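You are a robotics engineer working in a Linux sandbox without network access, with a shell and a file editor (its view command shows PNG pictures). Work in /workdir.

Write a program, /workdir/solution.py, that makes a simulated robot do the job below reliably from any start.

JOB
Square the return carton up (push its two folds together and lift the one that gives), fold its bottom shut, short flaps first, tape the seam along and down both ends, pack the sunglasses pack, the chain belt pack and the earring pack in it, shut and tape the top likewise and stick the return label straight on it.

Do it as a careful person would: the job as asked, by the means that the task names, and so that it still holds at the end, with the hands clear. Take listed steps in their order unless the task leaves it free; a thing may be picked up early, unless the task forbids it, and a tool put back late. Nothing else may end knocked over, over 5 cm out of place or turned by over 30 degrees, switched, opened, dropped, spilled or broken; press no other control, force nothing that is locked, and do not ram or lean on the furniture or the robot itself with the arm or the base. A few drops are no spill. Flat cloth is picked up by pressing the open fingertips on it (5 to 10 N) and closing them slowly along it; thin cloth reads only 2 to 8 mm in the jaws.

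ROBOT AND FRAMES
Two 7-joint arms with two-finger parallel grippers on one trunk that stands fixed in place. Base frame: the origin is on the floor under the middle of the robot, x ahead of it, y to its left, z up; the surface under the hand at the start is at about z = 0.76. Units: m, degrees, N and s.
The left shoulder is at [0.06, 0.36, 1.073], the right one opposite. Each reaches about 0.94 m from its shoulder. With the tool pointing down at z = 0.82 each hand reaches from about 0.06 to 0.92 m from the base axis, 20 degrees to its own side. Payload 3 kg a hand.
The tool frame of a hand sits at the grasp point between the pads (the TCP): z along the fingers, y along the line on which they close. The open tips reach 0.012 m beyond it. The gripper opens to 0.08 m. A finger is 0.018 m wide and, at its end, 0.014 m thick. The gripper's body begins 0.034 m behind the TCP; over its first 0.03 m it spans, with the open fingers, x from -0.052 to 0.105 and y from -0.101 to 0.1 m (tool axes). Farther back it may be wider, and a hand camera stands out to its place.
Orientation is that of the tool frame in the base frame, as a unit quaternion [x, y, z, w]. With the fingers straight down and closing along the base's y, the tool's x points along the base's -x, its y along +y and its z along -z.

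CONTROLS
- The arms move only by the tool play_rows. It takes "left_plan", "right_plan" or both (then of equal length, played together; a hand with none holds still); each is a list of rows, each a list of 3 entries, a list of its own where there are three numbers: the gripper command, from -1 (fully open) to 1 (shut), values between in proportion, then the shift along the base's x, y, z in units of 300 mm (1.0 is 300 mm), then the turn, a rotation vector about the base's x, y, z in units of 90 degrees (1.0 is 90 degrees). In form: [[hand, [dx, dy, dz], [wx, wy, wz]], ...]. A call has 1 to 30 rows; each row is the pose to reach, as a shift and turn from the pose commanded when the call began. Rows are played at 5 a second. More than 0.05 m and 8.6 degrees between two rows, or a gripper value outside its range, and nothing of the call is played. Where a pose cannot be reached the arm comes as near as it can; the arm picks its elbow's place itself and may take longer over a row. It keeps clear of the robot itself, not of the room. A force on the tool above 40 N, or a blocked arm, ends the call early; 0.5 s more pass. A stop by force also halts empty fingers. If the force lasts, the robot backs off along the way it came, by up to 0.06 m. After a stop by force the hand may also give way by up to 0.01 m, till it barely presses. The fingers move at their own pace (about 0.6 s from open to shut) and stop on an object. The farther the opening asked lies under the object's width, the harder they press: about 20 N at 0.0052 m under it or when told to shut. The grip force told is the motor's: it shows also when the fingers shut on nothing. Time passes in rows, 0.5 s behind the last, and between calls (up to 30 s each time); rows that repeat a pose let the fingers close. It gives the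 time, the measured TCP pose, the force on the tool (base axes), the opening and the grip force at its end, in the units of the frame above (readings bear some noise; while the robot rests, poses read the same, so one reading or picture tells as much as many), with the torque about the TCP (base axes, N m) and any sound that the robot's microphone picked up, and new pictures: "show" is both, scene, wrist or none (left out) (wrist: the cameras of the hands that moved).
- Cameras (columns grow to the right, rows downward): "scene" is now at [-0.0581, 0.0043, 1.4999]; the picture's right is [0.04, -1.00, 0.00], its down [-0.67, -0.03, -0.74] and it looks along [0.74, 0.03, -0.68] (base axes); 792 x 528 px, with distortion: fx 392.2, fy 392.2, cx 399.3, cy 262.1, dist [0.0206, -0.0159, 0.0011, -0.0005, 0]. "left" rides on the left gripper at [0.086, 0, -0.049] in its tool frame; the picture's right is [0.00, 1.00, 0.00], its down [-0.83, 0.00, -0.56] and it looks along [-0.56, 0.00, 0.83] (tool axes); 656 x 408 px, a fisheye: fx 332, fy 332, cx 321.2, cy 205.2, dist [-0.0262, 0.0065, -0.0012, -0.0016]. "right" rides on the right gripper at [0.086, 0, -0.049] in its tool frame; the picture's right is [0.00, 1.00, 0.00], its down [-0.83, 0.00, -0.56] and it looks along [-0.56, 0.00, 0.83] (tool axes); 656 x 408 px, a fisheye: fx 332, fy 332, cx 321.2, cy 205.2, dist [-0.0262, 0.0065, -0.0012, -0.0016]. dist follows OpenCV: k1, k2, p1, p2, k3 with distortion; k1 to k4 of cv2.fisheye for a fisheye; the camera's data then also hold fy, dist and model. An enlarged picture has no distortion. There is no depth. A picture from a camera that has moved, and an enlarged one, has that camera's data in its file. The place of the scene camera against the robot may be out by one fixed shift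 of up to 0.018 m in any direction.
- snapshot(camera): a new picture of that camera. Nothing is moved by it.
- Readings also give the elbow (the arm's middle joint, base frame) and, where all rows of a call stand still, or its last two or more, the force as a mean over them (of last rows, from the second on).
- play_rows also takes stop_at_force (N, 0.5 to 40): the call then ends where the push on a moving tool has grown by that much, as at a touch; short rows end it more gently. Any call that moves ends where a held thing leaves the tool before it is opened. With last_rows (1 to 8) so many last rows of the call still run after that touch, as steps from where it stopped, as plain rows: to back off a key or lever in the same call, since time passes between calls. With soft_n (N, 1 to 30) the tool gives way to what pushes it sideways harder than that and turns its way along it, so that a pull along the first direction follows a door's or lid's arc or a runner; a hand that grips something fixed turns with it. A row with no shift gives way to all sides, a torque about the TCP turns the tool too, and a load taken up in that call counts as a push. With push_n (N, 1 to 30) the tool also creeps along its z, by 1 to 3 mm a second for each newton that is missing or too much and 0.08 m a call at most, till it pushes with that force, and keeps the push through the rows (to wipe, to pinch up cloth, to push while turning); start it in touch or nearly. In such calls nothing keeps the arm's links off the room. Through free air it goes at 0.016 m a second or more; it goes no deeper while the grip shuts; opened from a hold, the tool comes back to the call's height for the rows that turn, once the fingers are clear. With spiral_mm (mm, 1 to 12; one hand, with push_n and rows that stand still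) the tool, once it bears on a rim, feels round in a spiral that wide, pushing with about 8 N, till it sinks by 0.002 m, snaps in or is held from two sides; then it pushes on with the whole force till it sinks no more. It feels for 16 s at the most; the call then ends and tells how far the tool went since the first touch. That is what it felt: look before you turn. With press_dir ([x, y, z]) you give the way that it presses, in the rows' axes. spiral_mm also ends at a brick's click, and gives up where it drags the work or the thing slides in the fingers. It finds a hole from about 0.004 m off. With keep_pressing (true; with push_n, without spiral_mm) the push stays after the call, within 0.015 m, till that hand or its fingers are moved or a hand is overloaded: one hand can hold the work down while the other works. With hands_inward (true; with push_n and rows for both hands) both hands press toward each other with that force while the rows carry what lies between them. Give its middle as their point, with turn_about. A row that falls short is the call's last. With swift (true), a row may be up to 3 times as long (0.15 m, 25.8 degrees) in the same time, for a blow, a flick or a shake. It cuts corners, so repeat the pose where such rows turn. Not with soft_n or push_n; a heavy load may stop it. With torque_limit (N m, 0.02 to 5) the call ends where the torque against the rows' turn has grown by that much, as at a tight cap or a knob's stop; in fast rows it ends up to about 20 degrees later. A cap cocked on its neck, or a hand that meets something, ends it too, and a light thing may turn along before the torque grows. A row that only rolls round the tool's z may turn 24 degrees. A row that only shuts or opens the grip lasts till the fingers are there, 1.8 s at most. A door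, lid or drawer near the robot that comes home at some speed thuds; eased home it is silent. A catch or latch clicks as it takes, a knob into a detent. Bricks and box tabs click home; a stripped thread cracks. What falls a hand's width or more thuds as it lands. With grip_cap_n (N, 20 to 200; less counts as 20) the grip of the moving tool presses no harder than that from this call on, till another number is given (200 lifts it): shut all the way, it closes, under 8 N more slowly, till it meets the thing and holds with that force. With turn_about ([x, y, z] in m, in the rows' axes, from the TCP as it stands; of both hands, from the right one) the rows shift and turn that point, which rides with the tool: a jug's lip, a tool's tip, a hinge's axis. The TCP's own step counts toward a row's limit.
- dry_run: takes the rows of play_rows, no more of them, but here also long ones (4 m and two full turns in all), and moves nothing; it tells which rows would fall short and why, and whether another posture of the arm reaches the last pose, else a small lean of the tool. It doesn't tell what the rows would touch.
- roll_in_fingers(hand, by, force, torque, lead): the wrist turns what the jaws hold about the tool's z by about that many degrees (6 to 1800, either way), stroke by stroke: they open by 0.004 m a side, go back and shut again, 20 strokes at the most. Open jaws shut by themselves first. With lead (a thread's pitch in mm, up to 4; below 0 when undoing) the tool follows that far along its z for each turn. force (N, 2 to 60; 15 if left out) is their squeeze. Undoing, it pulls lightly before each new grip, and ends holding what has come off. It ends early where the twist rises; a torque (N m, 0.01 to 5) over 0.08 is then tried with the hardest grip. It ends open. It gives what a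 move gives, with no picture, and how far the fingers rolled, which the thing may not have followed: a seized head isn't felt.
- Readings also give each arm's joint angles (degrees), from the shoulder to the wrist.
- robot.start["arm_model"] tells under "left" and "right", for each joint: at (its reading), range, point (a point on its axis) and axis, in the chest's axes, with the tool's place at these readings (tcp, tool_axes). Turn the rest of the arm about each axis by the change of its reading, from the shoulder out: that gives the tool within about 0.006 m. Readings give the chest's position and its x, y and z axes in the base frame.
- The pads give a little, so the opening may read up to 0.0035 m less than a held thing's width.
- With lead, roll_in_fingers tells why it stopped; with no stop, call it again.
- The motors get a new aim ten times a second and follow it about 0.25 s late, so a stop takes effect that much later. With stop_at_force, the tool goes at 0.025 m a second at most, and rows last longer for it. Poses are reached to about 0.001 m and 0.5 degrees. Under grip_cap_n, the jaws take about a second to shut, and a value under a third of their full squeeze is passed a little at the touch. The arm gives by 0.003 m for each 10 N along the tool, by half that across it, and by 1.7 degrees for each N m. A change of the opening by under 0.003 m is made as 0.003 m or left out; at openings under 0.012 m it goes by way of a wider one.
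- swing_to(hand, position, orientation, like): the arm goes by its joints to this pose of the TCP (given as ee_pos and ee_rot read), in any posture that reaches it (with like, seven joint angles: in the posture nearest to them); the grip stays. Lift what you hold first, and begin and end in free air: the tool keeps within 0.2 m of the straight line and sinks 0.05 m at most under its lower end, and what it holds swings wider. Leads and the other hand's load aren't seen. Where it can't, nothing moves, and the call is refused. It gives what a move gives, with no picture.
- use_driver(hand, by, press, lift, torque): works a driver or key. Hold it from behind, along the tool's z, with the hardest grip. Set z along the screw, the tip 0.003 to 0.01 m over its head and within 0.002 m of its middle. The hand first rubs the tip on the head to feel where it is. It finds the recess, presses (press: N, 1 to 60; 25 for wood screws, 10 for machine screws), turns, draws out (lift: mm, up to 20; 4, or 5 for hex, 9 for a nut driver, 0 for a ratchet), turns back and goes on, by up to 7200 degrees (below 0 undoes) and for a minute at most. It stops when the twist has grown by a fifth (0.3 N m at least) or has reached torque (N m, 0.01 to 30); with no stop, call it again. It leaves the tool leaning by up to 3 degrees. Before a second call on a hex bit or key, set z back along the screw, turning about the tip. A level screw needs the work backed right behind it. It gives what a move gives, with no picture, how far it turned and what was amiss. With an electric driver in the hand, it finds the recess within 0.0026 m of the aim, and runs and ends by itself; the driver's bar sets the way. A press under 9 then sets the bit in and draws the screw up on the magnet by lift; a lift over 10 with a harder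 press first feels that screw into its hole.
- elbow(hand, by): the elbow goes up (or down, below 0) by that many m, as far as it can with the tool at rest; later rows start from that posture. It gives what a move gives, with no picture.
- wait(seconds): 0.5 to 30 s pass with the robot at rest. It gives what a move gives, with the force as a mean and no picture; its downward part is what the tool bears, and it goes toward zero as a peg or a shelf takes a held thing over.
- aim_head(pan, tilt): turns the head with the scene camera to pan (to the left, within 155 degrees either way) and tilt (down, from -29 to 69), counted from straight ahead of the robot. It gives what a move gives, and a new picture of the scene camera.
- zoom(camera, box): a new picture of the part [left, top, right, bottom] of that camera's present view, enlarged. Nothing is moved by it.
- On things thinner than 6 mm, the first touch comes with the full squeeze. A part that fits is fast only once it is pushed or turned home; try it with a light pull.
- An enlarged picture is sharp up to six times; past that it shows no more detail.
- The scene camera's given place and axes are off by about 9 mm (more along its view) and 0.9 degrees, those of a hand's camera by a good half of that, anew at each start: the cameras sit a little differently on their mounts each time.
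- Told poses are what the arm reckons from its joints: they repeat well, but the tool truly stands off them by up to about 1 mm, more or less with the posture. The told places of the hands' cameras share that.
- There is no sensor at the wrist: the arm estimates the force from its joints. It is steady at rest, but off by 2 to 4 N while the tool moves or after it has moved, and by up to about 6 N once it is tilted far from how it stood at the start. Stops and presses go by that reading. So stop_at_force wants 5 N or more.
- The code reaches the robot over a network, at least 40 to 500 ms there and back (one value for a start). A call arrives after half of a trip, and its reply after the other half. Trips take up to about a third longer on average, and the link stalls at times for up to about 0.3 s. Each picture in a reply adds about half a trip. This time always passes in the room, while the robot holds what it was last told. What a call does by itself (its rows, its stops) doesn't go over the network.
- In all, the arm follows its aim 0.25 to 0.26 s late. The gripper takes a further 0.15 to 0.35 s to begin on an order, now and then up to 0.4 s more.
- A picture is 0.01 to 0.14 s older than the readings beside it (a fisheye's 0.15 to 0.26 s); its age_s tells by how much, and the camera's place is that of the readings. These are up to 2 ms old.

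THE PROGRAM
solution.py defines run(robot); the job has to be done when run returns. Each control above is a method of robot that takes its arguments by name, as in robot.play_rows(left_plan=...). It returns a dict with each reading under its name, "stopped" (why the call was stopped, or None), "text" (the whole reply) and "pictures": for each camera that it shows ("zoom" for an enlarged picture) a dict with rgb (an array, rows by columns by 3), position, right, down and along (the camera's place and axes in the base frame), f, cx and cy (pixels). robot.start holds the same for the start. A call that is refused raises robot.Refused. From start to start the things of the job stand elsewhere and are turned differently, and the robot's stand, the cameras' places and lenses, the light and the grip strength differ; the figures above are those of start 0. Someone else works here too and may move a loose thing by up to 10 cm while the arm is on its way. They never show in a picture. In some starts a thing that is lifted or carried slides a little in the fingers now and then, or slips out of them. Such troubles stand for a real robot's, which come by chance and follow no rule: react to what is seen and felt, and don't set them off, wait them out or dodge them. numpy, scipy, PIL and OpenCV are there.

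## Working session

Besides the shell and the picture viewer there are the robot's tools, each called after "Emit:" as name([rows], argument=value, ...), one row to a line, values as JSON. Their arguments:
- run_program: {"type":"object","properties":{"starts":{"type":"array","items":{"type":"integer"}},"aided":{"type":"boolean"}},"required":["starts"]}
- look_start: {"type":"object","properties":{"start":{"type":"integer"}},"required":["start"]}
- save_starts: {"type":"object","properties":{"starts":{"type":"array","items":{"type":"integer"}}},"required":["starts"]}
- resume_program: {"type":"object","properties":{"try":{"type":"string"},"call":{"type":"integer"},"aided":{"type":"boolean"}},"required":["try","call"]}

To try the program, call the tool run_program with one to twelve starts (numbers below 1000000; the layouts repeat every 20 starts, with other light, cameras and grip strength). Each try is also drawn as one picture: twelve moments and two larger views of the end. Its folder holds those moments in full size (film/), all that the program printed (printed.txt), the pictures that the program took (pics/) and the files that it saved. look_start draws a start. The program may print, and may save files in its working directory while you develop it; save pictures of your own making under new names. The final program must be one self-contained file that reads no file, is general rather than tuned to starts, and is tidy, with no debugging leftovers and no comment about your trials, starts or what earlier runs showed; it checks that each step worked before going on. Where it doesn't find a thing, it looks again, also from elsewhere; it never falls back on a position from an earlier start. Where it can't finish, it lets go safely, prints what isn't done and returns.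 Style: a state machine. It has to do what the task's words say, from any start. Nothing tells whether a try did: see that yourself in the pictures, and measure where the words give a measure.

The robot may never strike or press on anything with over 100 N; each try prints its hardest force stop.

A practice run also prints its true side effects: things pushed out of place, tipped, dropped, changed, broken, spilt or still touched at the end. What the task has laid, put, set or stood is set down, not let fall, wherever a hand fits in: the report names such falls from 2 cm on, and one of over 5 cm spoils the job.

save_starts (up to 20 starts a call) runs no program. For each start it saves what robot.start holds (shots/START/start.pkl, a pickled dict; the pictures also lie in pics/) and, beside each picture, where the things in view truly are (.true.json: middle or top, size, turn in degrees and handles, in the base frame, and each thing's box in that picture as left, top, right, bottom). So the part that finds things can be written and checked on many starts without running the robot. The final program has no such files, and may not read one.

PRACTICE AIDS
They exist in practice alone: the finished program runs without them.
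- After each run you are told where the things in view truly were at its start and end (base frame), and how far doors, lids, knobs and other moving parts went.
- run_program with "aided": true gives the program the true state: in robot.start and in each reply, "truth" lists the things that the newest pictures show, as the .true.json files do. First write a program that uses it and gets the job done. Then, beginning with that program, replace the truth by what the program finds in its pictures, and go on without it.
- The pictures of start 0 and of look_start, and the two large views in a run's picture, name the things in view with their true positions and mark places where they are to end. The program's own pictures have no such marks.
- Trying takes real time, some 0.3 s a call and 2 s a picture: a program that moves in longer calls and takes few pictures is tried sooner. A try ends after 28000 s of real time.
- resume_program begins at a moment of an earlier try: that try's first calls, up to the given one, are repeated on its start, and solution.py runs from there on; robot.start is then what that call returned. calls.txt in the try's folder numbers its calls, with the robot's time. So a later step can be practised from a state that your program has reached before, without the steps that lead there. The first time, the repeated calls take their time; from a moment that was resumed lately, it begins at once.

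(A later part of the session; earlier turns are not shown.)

```bash
cd /workdir && cat src/a_geom.py src/b_chain.py src/c_arms.py
```

```text
import itertools
import math

import cv2
import numpy as np
from scipy.optimize import least_squares, minimize
from scipy.spatial.transform import Rotation as Rot

X, Y, Z = np.eye(3)
SIDES = ("left", "right")
TABLE = 0.76


def sin(degrees):
    return math.sin(math.radians(degrees))


def cos(degrees):
    return math.cos(math.radians(degrees))


def unit(v):
    return np.asarray(v, float) / np.linalg.norm(v)


def heading(degrees):
    return np.array([cos(degrees), sin(degrees), 0.0])


def azimuth(v):
    return math.degrees(math.atan2(v[1], v[0]))


def wrap(degrees, period=360.0):
    return (degrees + period / 2) % period - period / 2


def turn(axis, degrees):
    return Rot.from_rotvec(unit(axis) * math.radians(degrees)).as_matrix()


def axes(z, x):
    """The rotation whose z axis is z and whose x axis lies as near to x as it can."""
    z = unit(z)
    x = unit(np.asarray(x, float) - z * np.dot(x, z))
    return np.stack([x, np.cross(z, x), z], 1)


class Trouble(Exception):
    """A step did not work out."""


class Pose:
    """A place and an orientation; for a hand also the opening of its jaws (None: as they are)."""

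    def __init__(self, p, R=None, jaws=None):
        self.p = np.array(p, float)
        self.R = np.eye(3) if R is None else np.array(R, float)
        self.jaws = jaws

    def __mul__(self, other):
        if isinstance(other, Pose):
            return Pose(self.p + self.R @ other.p, self.R @ other.R, other.jaws)
        return self.p + np.asarray(other, float) @ self.R.T

    def inv(self):
        return Pose(-self.R.T @ self.p, self.R.T)

    def shifted(self, d):
        return Pose(self.p + np.asarray(d, float), self.R, self.jaws)

    def back(self, length):
        return self.shifted(-length * self.R[:, 2])

    def turned(self, axis, degrees, about=None):
        T = turn(axis, degrees)
        centre = self.p if about is None else np.asarray(about, float)
        return Pose(centre + T @ (self.p - centre), T @ self.R, self.jaws)

    def reversed(self):
        return self.turned(self.R[:, 2], 180)

    def opened(self, jaws):
        return Pose(self.p, self.R, jaws)

    def gap(self, other):
        return (float(np.linalg.norm(other.p - self.p)),
                math.degrees(Rot.from_matrix(other.R @ self.R.T).magnitude()))

    def toward(self, other, s):
        w = Rot.from_matrix(other.R @ self.R.T).as_rotvec()
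        jaws = other.jaws if None in (self.jaws, other.jaws) else self.jaws + s * (other.jaws - self.jaws)
        return Pose(self.p + s * (other.p - self.p), Rot.from_rotvec(s * w).as_matrix() @ self.R, jaws)

    @property
    def yaw(self):
        return azimuth(self.R[:, 0])


def placed(x, y, yaw, z=TABLE):
    return Pose([x, y, z], turn(Z, yaw))


def tip(point, z, x, jaws=None):
    """The tool pose that has the ends of the fingers at the point."""
    return Pose(point, axes(z, x), jaws).back(0.012)


def refine(poses, step, spin):
    """The same way, with poses put in between so that none is too far from the one before."""
    way = [poses[0]]
    for goal in poses[1:]:
        start = way[-1]
        length, angle = start.gap(goal)
        n = max(1, math.ceil(max(length / step, angle / spin) - 1e-6))
        way += [start.toward(goal, (k + 1) / n) for k in range(n)]
    return way


def distance(points, blocks):
    """From points to the nearest block. A block is a pose under its middle, and its half length, half width and height."""
    found = []
    for pose, size in blocks:
        local = pose.inv() * points
        outside = np.concatenate([np.abs(local[..., :2]), local[..., 2:]], -1) - size
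        found.append(np.linalg.norm(np.maximum(outside, 0), axis=-1) + np.minimum(outside.max(-1), 0))
    return np.min(found, 0)


class Chain:
    """Kinematics of one arm, for many postures at once."""

    RADII = np.array([0.07, 0.07, 0.065, 0.065, 0.065, 0.06, 0.055, 0.05, 0.055, 0.05, 0.048, 0.04, 0.04, 0.025, 0.015])
    HAND = np.array([[0, 0, -0.21], [0, 0, -0.14], [0, 0.07, -0.07], [0, -0.07, -0.07], [0.096, 0, -0.069], [0, 0, 0]])

    def __init__(self, model, chest):
        self.q0 = np.radians(model["at"])
        self.limits = np.radians(model["range"])
        self.points = np.array(model["point"]) + chest
        self.axes = np.array([unit(a) for a in model["axis"]])
        self.tcp = np.array(model["tcp"]) + chest
        self.tool = Rot.from_matrix(np.array(model["tool_axes"]).T).as_matrix()
        self.skews = [np.cross(np.eye(3), a) for a in self.axes]
        self.shoulder = self.points[0]

    def forward(self, q):
        R, t = np.tile(np.eye(3), (len(q), 1, 1)), np.zeros((len(q), 3))
        points, ways = [], []
        for i, K in enumerate(self.skews):
            points.append(R @ self.points[i] + t)
            ways.append(R @ self.axes[i])
            d = (q[:, i] - self.q0[i])[:, None, None]
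            R = R @ (np.eye(3) + np.sin(d) * K + (1 - np.cos(d)) * (K @ K))
            t = points[-1] - R @ self.points[i]
        return R @ self.tcp + t, R @ self.tool, np.stack(points, 1), np.stack(ways, 1)

    def solve(self, q, pose, rounds):
        """The postures nearest to q that reach the pose, and by how much each misses it."""
        middle, half = self.limits.mean(1), np.ptp(self.limits, axis=1) / 2
        for left in range(rounds, -1, -1):
            p, R, points, ways = self.forward(q)
            e = np.c_[pose.p - p, 0.3 * Rot.from_matrix(pose.R @ R.transpose(0, 2, 1)).as_rotvec()]
            if not left:
                return q, np.linalg.norm(e, axis=1)
            Jt = np.concatenate([np.cross(ways, p[:, None] - points), 0.3 * ways], 2)
            J = Jt.transpose(0, 2, 1)
            ease = -0.05 * ((q - middle) / half) ** 9 * (left > 2)
            e = e - (J @ ease[..., None])[..., 0]
            dq = ease + (Jt @ np.linalg.solve(J @ Jt + 1e-4 * np.eye(6), e[..., None]))[..., 0]
            dq *= np.minimum(1, 0.35 / (np.abs(dq).max(1, keepdims=True) + 1e-9))
            q = np.clip(q + dq, *self.limits.T)

    def balls(self, q):
        """Centres of the balls that stand for the arm: base, shoulder, upper arm, elbow, forearm, wrist, hand."""
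        p, R, at, ways = self.forward(q)
        forearm = ways[:, 4] * np.sign(self.axes[4] @ (self.points[4] - self.points[3]))
        arm = [at[:, 0] - 0.14 * Z, at[:, 0], (at[:, 0] + at[:, 2]) / 2, at[:, 2], at[:, 3],
               at[:, 4] - 0.28 * forearm, at[:, 4] - 0.15 * forearm, at[:, 4] + 0.05 * ways[:, 5], at[:, 4]]
        return np.concatenate([np.stack(arm, 1), p[:, None] + self.HAND @ R.transpose(0, 2, 1)], 1)

    def room(self, a, b, these=slice(None), those=slice(None)):
        d = np.linalg.norm(a[..., these, None, :] - b[..., None, those, :], axis=-1)
        return (d - self.RADII[these, None] - self.RADII[those]).min((-1, -2))

    def comfort(self, q):
        """How far postures are from joint limits, singularities, the arm itself and the table, in degrees."""
        balls, degrees = self.balls(q), np.degrees(q)
        trunk = np.linalg.norm(balls[:, 4:, :2] - [-0.05, 0], axis=2) - self.RADII[4:] - 0.13
        return np.stack([np.degrees(np.minimum(q - self.limits[:, 0], self.limits[:, 1] - q)).min(1),
                         degrees[:, 5] - 8, degrees[:, 3] - 32,
                         500 * self.room(balls, balls, slice(7, None), slice(0, 3)),
                         1000 * (balls[:, 3:10, 2] - self.RADII[3:10] - TABLE - 0.05).min(1), 500 * trunk.min(1)], 1)

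    def seeds(self, pose):
        aim = math.radians(azimuth(pose.back(0.2).p - self.shoulder))
        shoulders = [(0, 0.2, 0), (0, -0.5, 0)] + [(s * a, b, -s * a) for s in (1, -1)
                                                   for a, b in ((0.8, 0.5), (1.2, 1.0), (1.0, -0.7))]
        return np.array([[aim + a, b, c, 2.1, e, 1.2, g] for a, b, c in shoulders
                         for e in (-1.6, 0, 1.6) for g in (-2.8, -0.8, 1.2)])

    def follow(self, q, poses):
        """Leads postures along a way; gives those that get through, as (way, posture, joint), and their comfort."""
        track, worst = [], np.full((len(q), 6), 60.0)
        for k, pose in enumerate(refine(poses, 0.12, 25)):
            q, miss = self.solve(q, pose, 4 if k else 22)
            good = miss < 0.004
            q, worst, track = q[good], worst[good], [t[good] for t in track]
            if not len(q):
                break
            track.append(q)
            worst = np.minimum(worst, self.comfort(q))
        return np.array(track), worst


class Arms:
    """Moves the hands: along given ways by rows, and from one way to the next by planned swings."""

    def __init__(self, robot):
        self.robot, self.last = robot, robot.start
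        chest = np.array(robot.start["chest position"])
        self.chains = {h: Chain(robot.start["arm_model"][h], chest) for h in SIDES}
        self.aim = {h: self.pose(h).opened(min(0.08, self.opening(h))) for h in SIDES}
        self.load = {h: [] for h in SIDES}
        self.blocks = {}
        self.heard = []

    def pose(self, h):
        return Pose(self.last[h + "_ee_pos"], Rot.from_quat(self.last[h + "_ee_rot"]).as_matrix())

    def joints(self, h):
        return np.radians(self.last[h + "_joint angles"])

    def force(self, h):
        return np.array(self.last[h + "_ft_force"], float)

    def opening(self, h):
        return self.last[h + "_opening"]

    def call(self, control, **arguments):
        self.last = {**self.last, "stopped": None, **getattr(self.robot, control)(**arguments)}
        self.heard += [line[6:].strip() for line in self.last["text"].splitlines() if line.startswith("heard:")]
        return self.last

    def settle(self, *hands):
        for h in hands:
            self.aim[h] = self.pose(h).opened(self.aim[h].jaws)

    def move(self, left=None, right=None, step=0.045, spin=8.0, hold=0, feel=False, **options):
        """Leads one hand or both through poses. With feel, a stop is told (False) and is no trouble."""
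        ways = {h: w if isinstance(w, list) else [w] for h, w in zip(SIDES, (left, right)) if w is not None}
        rows = {h: [self.aim[h]] for h in ways}
        for leg in range(max(map(len, ways.values()))):
            goals = {h: w[min(leg, len(w) - 1)] for h, w in ways.items()}
            count = max(len(refine([rows[h][-1], goals[h]], step, spin)) - 1 for h in ways)
            for h, goal in goals.items():
                start = rows[h][-1]
                goal = goal.opened(start.jaws) if goal.jaws is None else goal
                rows[h] += [start.toward(goal, (k + 1) / count) for k in range(count)]
        rows = {h: r[1:] + r[-1:] * hold for h, r in rows.items()}
        total = len(next(iter(rows.values())))
        calls = math.ceil(total / 30)
        for c in range(calls):
            part = {h: r[c * total // calls:(c + 1) * total // calls] for h, r in rows.items()}
            self.call("play_rows", **{h + "_plan": [self.row(h, q) for q in r] for h, r in part.items()}, **options)
            self.aim.update({h: r[-1] for h, r in part.items()})
            short = [h for h in ways if np.any(np.array(self.aim[h].gap(self.pose(h))) > (0.018, 6))]
            if self.last["stopped"] or short:
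                self.settle(*ways)
                if feel and self.last["stopped"]:
                    return False
                raise Trouble(self.last["stopped"] or f"the {short[0]} hand fell short")
        return True

    def row(self, h, q):
        w = Rot.from_matrix(q.R @ self.aim[h].R.T).as_rotvec() / (math.pi / 2)
        return [float(np.clip(1 - q.jaws / 0.04, -1, 1)), ((q.p - self.aim[h].p) / 0.3).tolist(), w.tolist()]

    def grip(self, hold=0, **jaws):
        self.move(**{h: self.aim[h].opened(j) for h, j in jaws.items()}, hold=hold)

    def postures(self, h, ways):
        """The best few ways to do one of the given ways: (comfort, index of the way, postures along it)."""
        chain, found = self.chains[h], []
        for index, way in enumerate(ways):
            track, worst = chain.follow(np.r_[[self.joints(h)], chain.seeds(way[0])], way)
            if len(worst):
                ease = worst.min(1)
                rank = np.minimum(ease, 30) + 0.1 * ease - 1.5 * np.abs(track[0] - self.joints(h)).sum(1)
                found += [(rank[k], ease[k], index, track[:, k]) for k in np.argsort(-rank)[:8]]
        return sorted(found, key=lambda f: -f[0])[:12]

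    def plan(self, **ways):
        """Postures for one hand or both, each given a list of ways to choose from; gives their comfort too."""
        chain, options = self.chains["left"], {}
        for h in SIDES:
            found = self.postures(h, ways[h]) if h in ways else [(99, 99, None, self.joints(h)[None])]
            options[h] = [(*f, self.chains[h].balls(f[3][np.linspace(0, len(f[3]) - 1, 8).round().astype(int)]))
                          for f in found]
        best = (-math.inf, -math.inf, None)
        for left, right in itertools.product(*options.values()):
            room = 10 + 400 * chain.room(left[4], right[4], slice(2, None), slice(2, None)).min()
            rank = min(left[0], right[0], room) + 0.05 * (left[0] + right[0])
            if rank > best[0]:
                choice = {h: (f[2], f[3][0]) for h, f in zip(SIDES, (left, right)) if h in ways}
                best = (rank, min(left[1], right[1], room), choice)
        return best[1:]

    def bring(self, **ways):
        """Takes the hands to where their ways begin, and tells for each which of its ways it is to go."""
        _, choice = self.plan(**ways)
        if choice is None:
            raise Trouble("a pose is out of reach")
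        chosen = {h: ways[h][index] for h, (index, _) in choice.items()}
        jaws = {h: w[0].jaws for h, w in chosen.items() if w[0].jaws not in (None, self.aim[h].jaws)}
        waiting = list(choice)
        while waiting:
            routes = {h: self.route(h, chosen[h][0], choice[h][1]) for h in waiting}
            h = max(waiting, key=lambda k: routes[k][0])
            for q in routes[h][1]:
                self.swing(h, q)
            waiting.remove(h)
        self.move(**{h: w[0] for h, w in chosen.items()}, hold=2 if jaws else 0)
        return chosen

    def clearance(self, h, q):
        chain, other = self.chains[h], SIDES[h == "left"]
        balls, radii = chain.balls(q), chain.RADII
        room = np.minimum(chain.room(balls, self.chains[other].balls(self.joints(other)[None]), slice(2, None)),
                          chain.comfort(q)[:, [3, 5]].min(1) / 500 + 0.03)
        p, R = chain.forward(q)[:2]
        for point, radius in self.load[h]:
            balls, radii = np.concatenate([balls, (p + R @ point)[:, None]], 1), np.r_[radii, radius]
        return np.minimum(room, (distance(balls[:, 3:], self.blocks.values()) - radii[3:]).min(1))

    def route(self, h, goal, posture):
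        """Postures to swing through so that nothing is touched, and by how much that is missed (0: not at all)."""
        chain, start = self.chains[h], self.joints(h)

        def raised(q, pose, lift):
            inward = unit((chain.shoulder - pose.p) * (X + Y)) * lift * 0.4
            outward = np.linalg.norm((chain.shoulder - pose.p)[:2]) < 0.5
            return [chain.solve(q[None], pose.shifted(Z * lift + (0 if outward else inward)), 10)[0][0]] if lift else []

        def miss(stops):
            q = np.concatenate([np.linspace(a, b, 12) for a, b in zip([start, *stops], [*stops, posture])])
            room, places = self.clearance(h, q), chain.forward(q)[0]
            ends = [room[k] + 0.15 * np.linalg.norm(places - places[k], axis=1) for k in (0, -1)]
            lack = np.minimum(0.0, room - np.minimum(0.04, np.minimum(*ends)) + 0.008)
            return lack.min() + lack.mean()

        stops = max(([*raised(start, self.pose(h), first), *raised(posture, goal, last)]
                     for first, last in ((0, 0), (0, 0.1), (0.1, 0), (0.1, 0.1), (0.2, 0.2), (0.3, 0.3))),
                    key=lambda s: miss(s) - 0.001 * len(s))
        best, chance = miss(stops), np.random.default_rng(0)
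        if best < -0.004:
            stops = np.linspace(start, posture, 5)[1:-1] if len(stops) < 2 else np.insert(stops, 1, np.mean(stops, 0), 0)
            for size in np.tile([0.08, 0.2, 0.5], 150):
                step = chance.normal(0, size, (3, 7)) * (chance.random((3, 1)) < 0.6) * (chance.random(7) < 0.5)
                trial = np.clip(stops + step, *(chain.limits + [0.1, -0.1]).T)
                if miss(trial) > best + 0.0005:
                    best, stops = miss(trial), trial
                if best > -0.002:
                    break
        return best, [*stops, posture]

    def swing(self, h, posture, splits=2):
        chain, start = self.chains[h], self.joints(h)
        p, R = chain.forward(np.linspace(start, posture, 9))[:2]
        if np.abs(posture - start).max() < 0.02:
            return
        bent = np.linalg.norm(p - np.linspace(p[0], p[-1], 9), axis=1).max() > 0.17
        if not splits or not (bent or p[:, 2].min() < min(p[0, 2], p[-1, 2]) - 0.04):
            try:
                self.call("swing_to", hand=h, position=p[-1].tolist(), like=np.degrees(posture).tolist(),
                          orientation=Rot.from_matrix(R[-1]).as_quat().tolist())
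            except self.robot.Refused:
                if not splits:
                    self.move(**{h: [Pose(*pose) for pose in zip(p[2::2], R[2::2])]}, step=0.03)
                    return
            else:
                self.settle(h)
                if self.last["stopped"]:
                    raise Trouble(self.last["stopped"])
                return
        self.swing(h, (start + posture) / 2, splits - 1)
        self.swing(h, posture, splits - 1)
```

```bash
cd /workdir && cat src/d_ways.py
```

```text
# The carton's frame: origin on the table under its middle, x along the seam to the left, y toward the robot.
LENGTH, WIDTH, CARD, FLAP = 0.22, 0.16, 0.0035, 0.08
RIM = {"bottom": 0.1795, "top": 0.104}
FINGER, PAD = 0.00875, 0.014
HAND_HULL = np.array([[x, y, -0.034] for x in (-0.02, 0.02) for y in np.linspace(-0.103, 0.103, 9)]
                     + [[x, y, 0.012] for x in (-FINGER, FINGER) for y in (-0.055, 0.055)] + [[0.1, 0, -0.05], [-0.052, 0, -0.05]])
FLAT_HULL = np.array([[x, y, 0.005] for x in np.linspace(-0.19, 0.19, 9) for y in np.linspace(-0.131, 0.131, 7)])
PACKS = {"sunglasses": (0.15, 0.055, 0.04), "chain belt": (0.095, 0.056, 0.036), "earring": (0.075, 0.052, 0.028)}
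LABEL, FEEDER = (0.114, 0.076), 0.075

# The tape gun's frame: x from the handle to the roller, z up as it lies.
GUN_HEIGHT, ROLLER, ROLLER_RADIUS = 0.029, np.array([0.14, -0.051, 0]), 0.0125
GUN_GRIP = Pose([-0.047, -0.0175, -0.002], axes([sin(28), 0, -cos(28)], X))
GUN_BLOCKS = (((0.031, 0.008), (0.053, 0.053, 0.058)), ((-0.09, -0.0175), (0.065, 0.012, 0.046)),
              ((0.11, -0.035), (0.04, 0.03, 0.058)))
GUN_BALLS = (([0.031, 0.008, 0], 0.06), (ROLLER, 0.035), ([-0.135, -0.0175, 0], 0.025))


class Flap:
    """One of the four upper flaps. Its angle counts from upright, and grows as it is folded in."""

    def __init__(self, out, rim):
        self.out, self.along = np.asarray(out, float), np.cross(Z, out)
        self.long = abs(out[1]) > 0.5
        self.span = LENGTH if self.long else WIDTH
        self.hinge = self.out * (WIDTH if self.long else LENGTH) / 2 + Z * (rim + CARD * self.long)

    def radial(self, angle):
        return Z * cos(angle) - self.out * sin(angle)

    def normal(self, angle):
        return self.out * cos(angle) + Z * sin(angle)

    def at(self, angle, radius, depth=CARD):
        return self.hinge + radius * self.radial(angle) + depth * self.normal(angle)


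def touch(point, normal, z, x, jaws):
    """The hand with the foremost edge or corner of its finger ends on a point of a face."""
    R = axes(z, x)
    lead = np.sign(np.round(-np.asarray(normal) @ R, 3))
    return tip(point - R @ (lead * [FINGER, jaws / 2 + PAD, 0]), z, x, jaws)


def leaning(out, lean):
    return -out * sin(lean) - Z * cos(lean)


def both_rolls(way):
    return [way, [pose.reversed() for pose in way]]


def diamond(opening):
    """The length of the diagonal between the folds, and its angles with the short and the long wall."""
    length = math.sqrt(LENGTH ** 2 + WIDTH ** 2 + 2 * LENGTH * WIDTH * cos(opening))
    long = math.degrees(math.asin(WIDTH * sin(opening) / length))
    return length, opening - long, long


def on_fold(side, opening, tilt, jaws, squeeze):
    """A hand on its fold of the opening carton. Frame: x from the left fold to the right one, z to the upper walls."""
    length, *angles = diamond(opening)
    upper, lower = angles if side == "left" else angles[::-1]
    z, y = np.array([sin(tilt), -cos(tilt)]), np.array([cos(tilt), sin(tilt)])
    up, down = np.array([-sin(upper), cos(upper)]), np.array([-sin(lower), -cos(lower)])
    if tilt >= 90 - lower:
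        outer = np.linalg.solve([down, up], [CARD, CARD - jaws * (up @ y)])
    else:
        past = CARD * down + 0.002 * z
        outer = np.linalg.solve([y, up], [CARD * (down @ y), CARD - jaws * (up @ y)])
        outer = past if tilt < 45 or (outer - past) @ z < 0 else outer
    a, b = outer + y * jaws / 2
    s = 1 if side == "left" else -1
    return tip([s * (a + squeeze - length / 2), 0, b], [s * z[0], 0, z[1]], -Y, jaws)


def pitched(pose, degrees):
    """The hand tilted about its closing line, on the corner of its fingers that then leads."""
    corner = math.copysign(FINGER, degrees)
    return pose.turned(pose.R[:, 1], -degrees, pose * [corner, 0, 0.012]).shifted(-pose.R[:, 0] * corner * bool(degrees))


def squaring_way(side, flat, stand, pitch=0):
    """From the folds of the flat carton up into the air, and round so that its bottom flaps point up."""
    s = 1 if side == "left" else -1
    tilt, height = (12, 0.0035) if side == "left" else (16, 0.009)
    across = s * X * cos(tilt) + Z * sin(tilt)
    beside = flat * tip(Z * height - s * X * 0.202 + 0.04 * across, leaning(-s * X, tilt), -Y, 0.08)
    pushed = beside.shifted(s * flat.R[:, 0] * 0.018)
    way = [beside.shifted(Z * 0.09), beside.shifted(Z * 0.02), beside, pushed, pushed.shifted(Z * 0.025 * (s < 0))]
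    for opening, tilts, jaws, height, nose, roll, squeeze, share in (
            (20, (20, 22), 0.08, 0.04, 5, 0, 0.003, 0), (30, (28, 26), 0.06, 0.06, 3, 0, 0.002, 0),
            (45, (38, 32), 0.04, 0.1, 0, 0, 0.002, 0.1), (60, (50, 42), 0.025, 0.14, 0, 0, 0.001, 0.4),
            (62, (70, 60), 0.025, 0.18, 0, 0, 0.001, 0.8), (66, (90, 90), 0.025, 0.23, 0, 0, 0.001, 1),
            (68, (90, 90), 0.025, 0.23, 0, 45, 0.001, 1), (70, (90, 90), 0.025, 0.22, 0, 90, 0.001, 1)):
        frame = flat.toward(stand, share) * Pose(Z * height, turn(Y, -nose) @ turn(X, -roll))
        way.append(frame * on_fold(side, opening, tilts[s < 0], jaws, squeeze))
    return [pitched(pose, pitch) for pose in way[:-3]] + way[-3:]


def standing_fold(side, stand, opening, height):
    return stand * Pose(Z * height, turn(X, -90)) * on_fold(side, opening, 90, 0.025, 0.001)


def prefold_way(flap, start, camera):
    """Shut fingers bend a short flap far in, so that it stays low, and leave."""
    def on(angle):
        tilt = max(42, 8 - angle)
        radius = 0.042 + PAD * (1 if angle + tilt < 90 else -1)
        return touch(flap.at(angle, radius) + 0.025 * camera, flap.normal(angle), leaning(flap.out, tilt), camera, 0)

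    near = on(start).shifted(flap.out * 0.035)
    out = on(65).shifted(Z * 0.02)
    return [near.shifted(flap.out * 0.03 + Z * 0.05), near, *map(on, np.linspace(start, 130, 14)), on(110), on(90),
            on(75), out, out.back(0.09)]


def spread_way(flap, most, lean, camera):
    """Open fingers reach in behind an upright flap and bend it outward."""
    def on(angle):
        return touch(flap.at(angle, 0.058, 0), -flap.normal(angle), leaning(flap.out, lean), camera * flap.out, 0.06)

    inside = on(0).shifted(-flap.out * (0.012 + 0.022 * sin(lean)))
    arc = [on(a) for a in np.linspace(-max(lean, 10), -most, 7)]
    return [inside.shifted(Z * 0.07 + flap.out * 0.05), inside.shifted(Z * 0.05), inside, *arc, *arc[-2:1:-1], arc[2].shifted(Z * 0.09)]


def holder(rim, side, angle, lift=0.0):
    """Open fingers on the ends of both short flaps, close by one long flap."""
    point = side * 0.05 + Z * (rim + 0.078 * cos(angle) + CARD * sin(angle) + lift)
    return tip(point, -Z, side, min(0.08, LENGTH - 0.148 * sin(angle)))


def pinch(flap, end, angle, jaws, inset=0.018):
    """The hand at one end of a long flap, with the flap between its pads."""
    radial = flap.radial(angle)
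    return Pose(flap.at(angle, 0.068, CARD / 2) + end * (LENGTH / 2 - inset),
                axes(-end * cos(10) - radial * sin(10), radial), jaws)


def straddle(rim, angle, lift=0.0, lean=52):
    """The left fingers on both long flaps near the left end: on their edges while they stand steep, then on their faces."""
    edge = Flap(Y, rim).at(angle, FLAP)
    half = np.clip(edge[1] - 0.005, 0.014, 0.04)
    height = min(edge[2], rim + CARD + ((WIDTH / 2 - half) * cos(angle) + CARD) / sin(angle))
    return touch(X * 0.07 + Z * (height + lift), Z, leaning(X, lean), -X, 2 * half)


def corner_grip(corner, height, lean, gap):
    """Open fingers on the two walls that meet in a corner (given by the signs of its x and y)."""
    out = unit(corner)
    point = corner * [LENGTH / 2 + CARD, WIDTH / 2 + CARD, 0] + out * (gap - 0.025) + Z * height
    return touch(point, out, leaning(out, lean), out, 0.05)


def end_grip(out, roll, pitch, height, gap, jaws):
    """The finger ends on an end wall, rolled about a level axle at this height. They grip up to a pitch of 15 degrees."""
    point = out * (LENGTH / 2 + CARD + gap) + Z * math.copysign(FINGER, pitch)
    return Pose(Z * height, turn(X, roll)) * touch(point, out, leaning(out, 90 - pitch), -Z, jaws)


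def taping(top, x, up, lean):
    """The tape gun with its roller's axle at x, up over the carton's top, and its handle leaning to the left."""
    return Pose(X * x + Z * (top + up), axes(Y, leaning(X, lean))) * Pose(-ROLLER)


def pack_grip(size, roll):
    """The hand on a pack (frame: under its middle, x along it), leaning so that its camera is high."""
    return Pose(Z * (size[2] - 0.003), axes(leaning(-roll * X, 15), roll * X), 0.08)
```

```bash
cd /workdir && cat src/h_job.py; cat dev/mk.sh; cat dev/truth_eyes.py
```

```text
class Job:
    """The states of the job. Each does its step, checks it, and names the state that follows."""

    def __init__(self, robot):
        self.arms = Arms(robot)
        self.eyes = Eyes(self.arms)
        self.at = self.eyes.at
        self.end = "bottom"
        self.strips = 0
        self.packed = []
        self.place = self.gun_home = None
        self.angles = {}

    @property
    def box(self):
        return self.at["carton"]

    @property
    def rim(self):
        return RIM[self.end]

    @property
    def top(self):
        return self.rim + 2 * CARD

    def within(self, way):
        return [self.box * pose for pose in way]

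    def note_carton(self, box, height, spread=0.0):
        self.at["carton"] = placed(*box.p[:2], wrap(box.yaw - 90, 180) + 90)
        self.arms.blocks["carton"] = (self.box, (LENGTH / 2 + spread, WIDTH / 2 + spread, height))

    def park(self, *hands):
        self.arms.bring(**{h: [[Pose([0.4, 0.45 if h == "left" else -0.55, 1.17], axes(-Z, -X))]] for h in hands})

    def see(self, name):
        """Where the thing is now."""
        if not self.eyes.look(name):
            raise Trouble(f"the {name} is not seen")
        if name == "carton":
            self.arms.blocks["carton"] = (self.box, self.arms.blocks["carton"][1])
        return self.at[name]

    def approach(self, name, ways):
        """Brings the hands to a thing and looks again; gives their ways, fitted to where the thing then is."""
        for _ in range(4):
            was = self.at[name]
            chosen = self.arms.bring(**ways())
            now = self.see(name)
            if np.all(np.array(was.gap(now)) < (0.015, 6)):
                return {h: [now * was.inv() * pose for pose in way] for h, way in chosen.items()}
            print("   MOVED", name, was.gap(now))
        raise Trouble(f"the {name} does not stay in its place")

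    def around(self, but=None):
        """Blocks for the loose things on the table."""
        gun = self.at["gun"].shifted(-Z * GUN_HEIGHT)
        return ([(self.at[n], np.array(size) * [0.5, 0.5, 1]) for n, size in PACKS.items() if n != but and n not in self.packed]
                + [(gun * placed(*middle, 0, 0), size) for middle, size in GUN_BLOCKS])

    def survey(self):
        self.arms.blocks["table"] = (placed(0.9, 0, 0), (0.6, 1.2, FEEDER))
        self.park(*SIDES)
        for name in ("flat carton", "gun", "label", *PACKS):
            self.see(name)
        flat = self.at["flat carton"]
        self.arms.blocks["behind"] = (placed(flat.p[0] + 0.6, -0.3, 0), (0.4, 0.6, 0.28))
        self.place = flat.p[0] - np.interp(flat.p[0], (0.5, 0.66), (-0.02, 0.045)), flat.p[1] + 0.05
        self.gun_home = self.at["gun"]
        return "make_room"

    def room_at_folds(self, flat):
        hands = [squaring_way(h, Pose(0 * Z), Pose(0 * Z))[2] * HAND_HULL for h in SIDES]
        return distance(flat * np.concatenate([*hands, FLAT_HULL]), self.around()).min()

    def make_room(self):
        """Slides the flat carton to where the hands can come down beside its folds."""
        arms, flat = self.arms, self.at["flat carton"]
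        if self.room_at_folds(flat) > 0.012:
            return "square"
        hull = np.concatenate([*(squaring_way(h, Pose(0 * Z), Pose(0 * Z))[2] * HAND_HULL for h in SIDES), FLAT_HULL])
        farthest = max((flat * FLAT_HULL)[:, 0].max(), flat.p[0] + 0.16) + 0.001
        places = [placed(*(flat.p[:2] + [x, y]), yaw) for x in np.linspace(-0.04, 0.03, 8)
                  for y in np.linspace(-0.06, 0.06, 13) for yaw in range(-110, -67, 3)]
        places = [p for p in places if (p * FLAT_HULL)[:, 0].max() < farthest]
        room = distance(np.array([p * hull for p in places]), self.around()).min(1)
        goal = places[np.argmax(np.minimum(room, 0.022) - [np.dot(flat.gap(p), (0.05, 0.0001)) for p in places])]

        def ways():
            return {"right": both_rolls([frame * tip(Z * height, -Z, -Y, 0.08) for frame, height in (
                *((self.at["flat carton"], z) for z in (0.15, 0.025, 0.0045)), (goal, 0.0045), (goal, 0.1))])}

        way = self.approach("flat carton", ways)["right"]
        arms.move(right=way[1], step=0.03)
        arms.move(right=way[2], step=0.004, hold=1); DBG("drag")
        arms.move(right=way[3], step=0.008, spin=3, hold=1)
        arms.move(right=way[4], step=0.03)
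        self.at["flat carton"] = goal
        self.see("flat carton"); print("   room", self.room_at_folds(self.at["flat carton"]))
        return "square"

    def square(self):
        arms = self.arms
        stand, goal = placed(*self.place, -95), placed(*self.place, -68)

        def ways():
            choices = [{h: [squaring_way(h, self.at["flat carton"], stand, pitch * (h == "left"))
                            + [standing_fold(h, stand, 130, 0.135), standing_fold(h, goal, 90, 0.13)]] for h in SIDES}
                       for pitch in (0, -12, 12)]
            return max(choices, key=lambda w: min(20, arms.plan(**w)[0]))

        way = self.approach("flat carton", ways)
        for part, step in ((slice(1, 2), 0.025), (slice(2, 3), 0.005), (slice(3, 5), 0.005), (slice(5, -2), 0.014)):
            arms.move(**{h: way[h][part] for h in SIDES}, step=step, spin=5); DBG("sq")
        stages = [(stand, a, 0.14) for a in (75, 90, 105, 120, 131, 131, 131, 120, 105, 90)]
        stages += [(stand.toward(goal, s), 90, 0.14) for s in (0.25, 0.5, 0.75, 1)] + [(goal, 90, 0.131)]
        arms.move(**{h: [standing_fold(h, *s) for s in stages] for h in SIDES}, step=0.014, hold=1); DBG("stood")
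        arms.move(**{h: [arms.aim[h].back(0.04), arms.aim[h].back(0.06).shifted(Z * 0.1)] for h in SIDES}, step=0.025)
        self.note_carton(goal * placed(0, 0, 142, 0), self.rim + FLAP)
        self.see("carton")
        return "fold_short"

    def carry(self, ways, goal):
        """Both hands close in on the carton, move it and leave it. A way has three poses before the hold and two after."""
        arms, size = self.arms, self.arms.blocks["carton"][1]
        way = self.approach("carton", ways)
        arms.move(**{h: way[h][1:3] for h in SIDES}, step=0.025)
        arms.move(**{h: way[h][3] for h in SIDES}, step=0.004, hold=1); DBG("clamp")
        arms.move(**{h: way[h][4:-3] for h in SIDES}, step=0.02, spin=6); DBG("carried")
        arms.move(**{h: way[h][-3] for h in SIDES}, step=0.006, hold=1)
        arms.move(**{h: way[h][-2:] for h in SIDES}, step=0.025)
        self.note_carton(goal, size[2], size[0] - LENGTH / 2)

    def end_way(self, out, jaws, goal, stages):
        """A hand on an end wall; each stage tells the share of the way to the goal, and roll, pitch and height."""
        def at(stage, gap):
            return self.box.toward(goal, stage[0]) * end_grip(out, *stage[1:], gap, jaws)

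        return [at(stages[0], 0.04).shifted(Z * 0.08), at(stages[0], 0.025), at(stages[0], 0.006),
                *(at(s, -0.0035) for s in stages), at(stages[-1], 0.015), at(stages[-1], 0.03).shifted(Z * 0.12)]

    def align(self, yaw):
        """Slides the carton back to the work place, turned to this heading."""
        goal = placed(*self.place, yaw)
        stages = [(s, 180, -15, self.rim - 0.024) for s in (0, 0.2, 0.4, 0.6, 0.8, 0.95, 1)]
        self.carry(lambda: {h: [self.end_way(out, 0.07, goal, stages)] for h, out in zip(SIDES, (X, -X))}, goal)
        self.see("carton")

    def turn_round(self):
        """Turns the shut carton by half a turn, by one pair of corners and then by the other."""
        for corner, yaw in ((X - Y, 197), (X + Y, 112)):
            goal = placed(*self.place, yaw)

            def on(h, share, gap):
                frame = self.box.toward(goal, share)
                lean = 20 if h == "left" else np.interp(azimuth(frame.R @ corner), (112, 138), (20, 0))
                return frame * corner_grip(corner if h == "left" else -corner, self.top - 0.025, lean, gap)

            self.carry(lambda: {h: both_rolls([on(h, 0, 0.035).shifted(Z * 0.07), on(h, 0, 0.035), on(h, 0, 0.008),
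                                               *(on(h, s, -0.004) for s in np.linspace(0, 1, 17)), on(h, 1, 0.02),
                                               on(h, 1, 0.03).shifted(Z * 0.07)]) for h in SIDES}, goal)
            self.see("carton")

    def fold_short(self):
        arms = self.arms
        flaps = dict(zip(SIDES, (Flap(X, self.rim), Flap(-X, self.rim))))

        def ways():
            return max(({h: [self.within(prefold_way(flaps[h], self.angles.get(h, 0), camera))] for h in SIDES}
                        for camera in (Y, -Y)), key=lambda w: arms.plan(**w)[0])

        way = self.approach("carton", ways)
        arms.move(**{h: way[h][1] for h in SIDES}, step=0.03)
        arms.move(**{h: way[h][2:-1] for h in SIDES}, step=0.012)
        arms.move(**{h: way[h][-1] for h in SIDES})
        self.note_carton(self.see("carton"), self.rim + FLAP)
        return "fold_long"

    def fold_long(self):
        arms, ends = self.arms, {"left": X, "right": -X}

        def rolled(h, side, angles, jaws=0.0, inset=0.018):
            return self.within([pinch(Flap(side, self.rim), ends[h], a, jaws, inset) for a in angles])

        def rest(side):
            return self.angles.get("near" if side[1] > 0 else "far", 0)

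        def pinch_ways(h, side):
            return both_rolls(rolled(h, side, [rest(side)], 0.045, -0.06) + rolled(h, side, [rest(side)], 0.045)
                              + rolled(h, side, np.linspace(rest(side), 60, 11))
                              + rolled(h, side, (66, 72, 76, 76, 76, 60, 48, 35))
                              + rolled(h, side, [35], 0.03) + rolled(h, side, [35], 0.03, -0.07))

        def holding(side):
            return [self.within([holder(self.rim, -side, 62, 0.1), holder(self.rim, -side, 62, 0.02)]
                                + [holder(self.rim, -side, a) for a in (*range(62, 95, 4), 94)])]

        side = max((Y, -Y), key=lambda s: min(arms.plan(left=pinch_ways("left", s), right=holding(s))[0],
                                              arms.postures("right", pinch_ways("right", -s))[0][1]))
        way = self.approach("carton", lambda: {"left": pinch_ways("left", side), "right": holding(side)})
        left = way["left"]
        arms.move(left[1], way["right"][1], step=0.025)
        arms.grip(left=0, hold=2)
        arms.move(right=way["right"][2:], step=0.012); DBG("held")
        arms.move(left=left[3:13], step=0.014, spin=6.5, hold=1); DBG("first")
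        arms.move(right=way["right"][0].shifted(Z * 0.01), step=0.03)
        right = arms.bring(right=pinch_ways("right", -side))["right"]
        arms.move(right=right[1], step=0.025)
        arms.grip(right=0, hold=2)
        arms.move(right=right[3:13], step=0.014, spin=6.5); DBG("second")
        arms.move(left[13:-2], right[13:-2], step=0.014, spin=6.5); DBG("both")
        arms.move(left[-2], right[-2], hold=3)
        arms.move(left[-1], right[-1], step=0.03)
        self.note_carton(self.see("carton"), self.rim + FLAP)
        self.align(112)
        self.strips = 0
        return "tape"

    def tape(self):
        arms, rim, top = self.arms, self.rim, self.top
        angles = [90] if self.strips else [*np.arange(22, 50, 2.5), *range(50, 91, 5)]
        way = ([straddle(rim, angles[0], 0.06), straddle(rim, angles[0], 0.015)] + [straddle(rim, a) for a in angles]
               + [straddle(rim, 90, -0.001, 35), straddle(rim, 90, -0.007, 35)])
        way = self.approach("carton", lambda: {"left": both_rolls(self.within(way))})["left"]
        arms.move(left=way[1], step=0.025)
        arms.move(left=way[2:], step=0.008, hold=2); DBG("straddle")
        self.note_carton(self.box, top)
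        self.take_gun()
        edge, r = -LENGTH / 2 - CARD, ROLLER_RADIUS
        stations = [(edge - 0.06, 0, -55), (edge - 0.025, -0.06, -55), (edge - r + 0.007, -0.06, -55),
                    (edge - r + 0.007, -0.008, -55), (edge - r + 0.005, 0.003, -50), (edge - 0.003, r - 0.002, -35),
                    (edge + 0.006, r - 0.003, -25), (edge + 0.012, r - 0.006, -20), (0.015, r - 0.006, -20),
                    (0.012, 0.03, -35), (-0.04, 0.13, -45)]
        way = self.approach("carton", lambda: {"right": [self.within([taping(top, *s) * GUN_GRIP for s in stations])]})["right"]
        arms.move(right=way[1], step=0.025)
        arms.move(right=way[2], step=0.005, hold=2); DBG("wall")
        arms.move(right=way[3], step=0.005); DBG("leg")
        arms.move(right=way[4:8], step=0.008, spin=4); DBG("corner")
        arms.move(right=way[8], step=0.006, hold=1); DBG("top")
        arms.move(right=way[9:], step=0.015, spin=4); DBG("cut")
        self.lay_gun()
        arms.move(left=arms.aim["left"].shifted(Z * 0.07), step=0.02); DBG("taped")
        self.strips += 1
        if self.strips == 1:
            self.turn_round()
            return "tape"
        return "flip" if self.end == "bottom" else "label"

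    def take_gun(self):
        arms = self.arms

        def ways():
            grip = (self.at["gun"] * GUN_GRIP).opened(0.05)
            return {"right": [[grip.shifted(Z * 0.11), grip]]}

        grip = self.approach("gun", ways)["right"][1]
        arms.move(right=[grip.shifted(Z * 0.03)], step=0.03)
        arms.move(right=grip, step=0.012, hold=1)
        arms.grip(right=0, hold=3); DBG("gun")
        arms.move(right=arms.aim["right"].shifted(Z * 0.13), step=0.02)
        arms.load["right"] = [(GUN_GRIP.inv() * point, radius) for point, radius in GUN_BALLS]

    def lay_gun(self):
        arms = self.arms
        grip = self.gun_home * GUN_GRIP
        arms.bring(right=[[grip.shifted(Z * 0.12), grip]])
        arms.move(right=grip.shifted(Z * 0.025), step=0.025)
        arms.move(right=grip.shifted(Z * 0.002), step=0.006, hold=1); DBG("laid")
        arms.grip(right=0.05, hold=3)
        arms.load["right"] = []
        arms.move(right=arms.aim["right"].shifted(Z * 0.1), step=0.03)
        self.at["gun"] = self.gun_home

    def flip(self):
        axle, goal = 0.08, placed(*self.place, 77)
        stages = [(0, 0, 15, self.top - axle), (0, 0, 15, 0.17), (0.4, 45, 10, 0.19), (0.6, 90, 2, 0.19), (0.6, 90, -2, 0.19),
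                  (0.8, 135, -10, 0.19), (1, 189, -15, 0.16), (1, 189, -15, axle + 0.015), (1, 187, -15, axle)]
        self.carry(lambda: {"left": [self.end_way(X, 0, goal, [(s[0], 180, -15, s[3]) for s in stages])],
                            "right": [self.end_way(-X, 0.07, goal, [(s[0], sense * s[1], *s[2:]) for s in stages])
                                      for sense in (1, -1)]}, goal)
        self.end = "top"
        self.note_carton(goal, self.rim + FLAP)
        self.see("carton")
        return "spread"

    def spread(self):
        arms = self.arms
        for out, most, leans in ((X, 95, (22, 15)), (Y, 75, (25, 10))):
            flaps = dict(zip(SIDES, (Flap(out, self.rim), Flap(-out, self.rim))))
            way = self.approach("carton", lambda: {
                h: [self.within(spread_way(flaps[h], most, lean, camera))
                    for camera in ((1, -1) if h == "left" and out[0] else (1,))] for h, lean in zip(SIDES, leans)})
            arms.move(**{h: way[h][1:3] for h in SIDES}, step=0.02)
            arms.move(**{h: way[h][3:10] for h in SIDES}, step=0.012); DBG("spread")
            arms.move(**{h: way[h][10:] for h in SIDES}, step=0.02)
            self.note_carton(self.see("carton"), self.rim + FLAP, 0.05)
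        self.angles = self.eyes.flaps()
        return "pack"

    def pack(self):
        arms = self.arms
        name = next(n for n in PACKS if n not in self.packed)
        size, slot = PACKS[name], (-1, 1, 0)[len(self.packed)]

        def picking(roll):
            grip = self.at[name] * pack_grip(size, roll)
            return [grip.shifted(Z * 0.12), grip]

        def laying(h, camera):
            tilt = 25 * slot if slot else -10 * (h == "left")
            put = self.box * Pose([0.06 * slot, 0, 0.056 if slot else 0.046],
                                  turn(Y, -tilt) @ axes(leaning(-camera * Y, 15), camera * Y))
            return [put.shifted(Z * 0.2), put]

        def ease(h, ways):
            return max([found[1] for found in arms.postures(h, ways)], default=-99)

        h = max(SIDES, key=lambda k: min(ease(k, [picking(1), picking(-1)]), ease(k, [laying(k, 1), laying(k, -1)])))
        self.park(SIDES[h == "left"]); print("   pack", name, h)
        pick = self.approach(name, lambda: {h: [picking(1), picking(-1)]})[h]
        arms.move(**{h: pick[1].shifted(Z * 0.03)}, step=0.03)
        arms.move(**{h: pick[1]}, step=0.012, hold=1)
        arms.grip(**{h: 0}, hold=3); DBG("pack")
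        arms.move(**{h: arms.aim[h].shifted(Z * 0.14)}, step=0.025)
        arms.load[h] = [(pack_grip(size, 1).inv() * [s * size[0] / 3, 0, size[2] / 2], 0.04) for s in (-1, 1)]
        lay = self.approach("carton", lambda: {h: [laying(h, 1), laying(h, -1)]})[h]
        arms.move(**{h: lay[1].shifted(Z * 0.1)}, step=0.02)
        arms.move(**{h: lay[1]}, step=0.008, hold=1); DBG("in")
        arms.grip(**{h: size[1] + 0.01}, hold=3); DBG("released")
        arms.load[h] = []
        arms.move(**{h: lay[0]}, step=0.02)
        self.packed.append(name)
        self.see("carton")
        if len(self.packed) < len(PACKS):
            return "pack"
        self.angles = self.eyes.flaps()
        return "fold_short"

    def label(self):
        return None
#!/bin/bash
# mk.sh RESUME_PKL STOP [START] [extra.py]
cd /workdir
{ cat src/a_geom.py src/b_chain.py src/c_arms.py src/d_ways.py dev/truth_eyes.py src/h_job.py dev/devrun.py
echo "RESUME='$1'; STOP='$2'; START='$3'"; [ -n "$4" ] && cat $4; } > solution.py
python3 -m py_compile solution.py


class Eyes:
    def __init__(self, arms):
        self.arms, self.T, self.at = arms, {}, {}
    def merge(self, r):
        new = {t['name'].replace('return carton ', ''): t for t in r.get('truth') or []}
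        self.T.update(new); return new
    def look(self, name):
        key = {'flat carton': 'return carton', 'carton': 'return carton', 'gun': 'blue tape gun', 'label': 'return label'}.get(name, name + ' pack')
        if not any(key in self.merge(self.arms.call('snapshot', camera=c)) for c in ('scene', 'right', 'left')):
            print('    not seen', name)
            if key not in self.T: return False
        T = self.T; c = T[key]; was = self.at.get(name); extra = ''
        if name == 'flat carton': b = placed(*(np.array(c['centre']) + 0.08 * heading(c['yaw']))[:2], c['yaw'])
        elif name == 'carton':
            n = heading(c['yaw'] + 90); s = 1 if n[:2] @ (was.p - c['centre'])[:2] > 0 else -1
            ws = [np.array(T[k]['centre']) for k in ('back wall', 'left wall', 'right wall') if k in self.merge(self.arms.last)]
            if ws: s = 1 if n[:2] @ (ws[0] - c['centre'])[:2] > 0 else -1
            P = np.array(c['centre']) + 0.08175 * heading(c['yaw'] + s * T['left wall']['now'])
            b = placed(P[0], P[1], was.yaw + wrap(c['yaw'] - was.yaw, 180)); extra = f"z {c['centre'][2]} " + short(T)
        elif name == 'gun': b = placed(*c['centre'][:2], c['yaw'], TABLE + GUN_HEIGHT)
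        else: b = placed(*c['centre'][:2], c['yaw'] + 90, TABLE + FEEDER * (name == 'label'))
        print('    see', name, np.round(b.p[:2], 3), round(b.yaw), 'tilt', c['tilt'], *(() if was is None else ('off', np.round((b.p - was.p)[:2] * 1000), round(wrap(b.yaw - was.yaw), 1))), extra)
        self.at[name] = b
        return True
    def flaps(self):
        out = {}
        for k, t in self.T.items():
            if k.endswith('top flap'):
                v = self.at['carton'].inv() * t['pivot']
                out[('left' if v[0] > 0 else 'right') if abs(v[0]) > abs(v[1]) else ('near' if v[1] > 0 else 'far')] = t['now']
        return out
```

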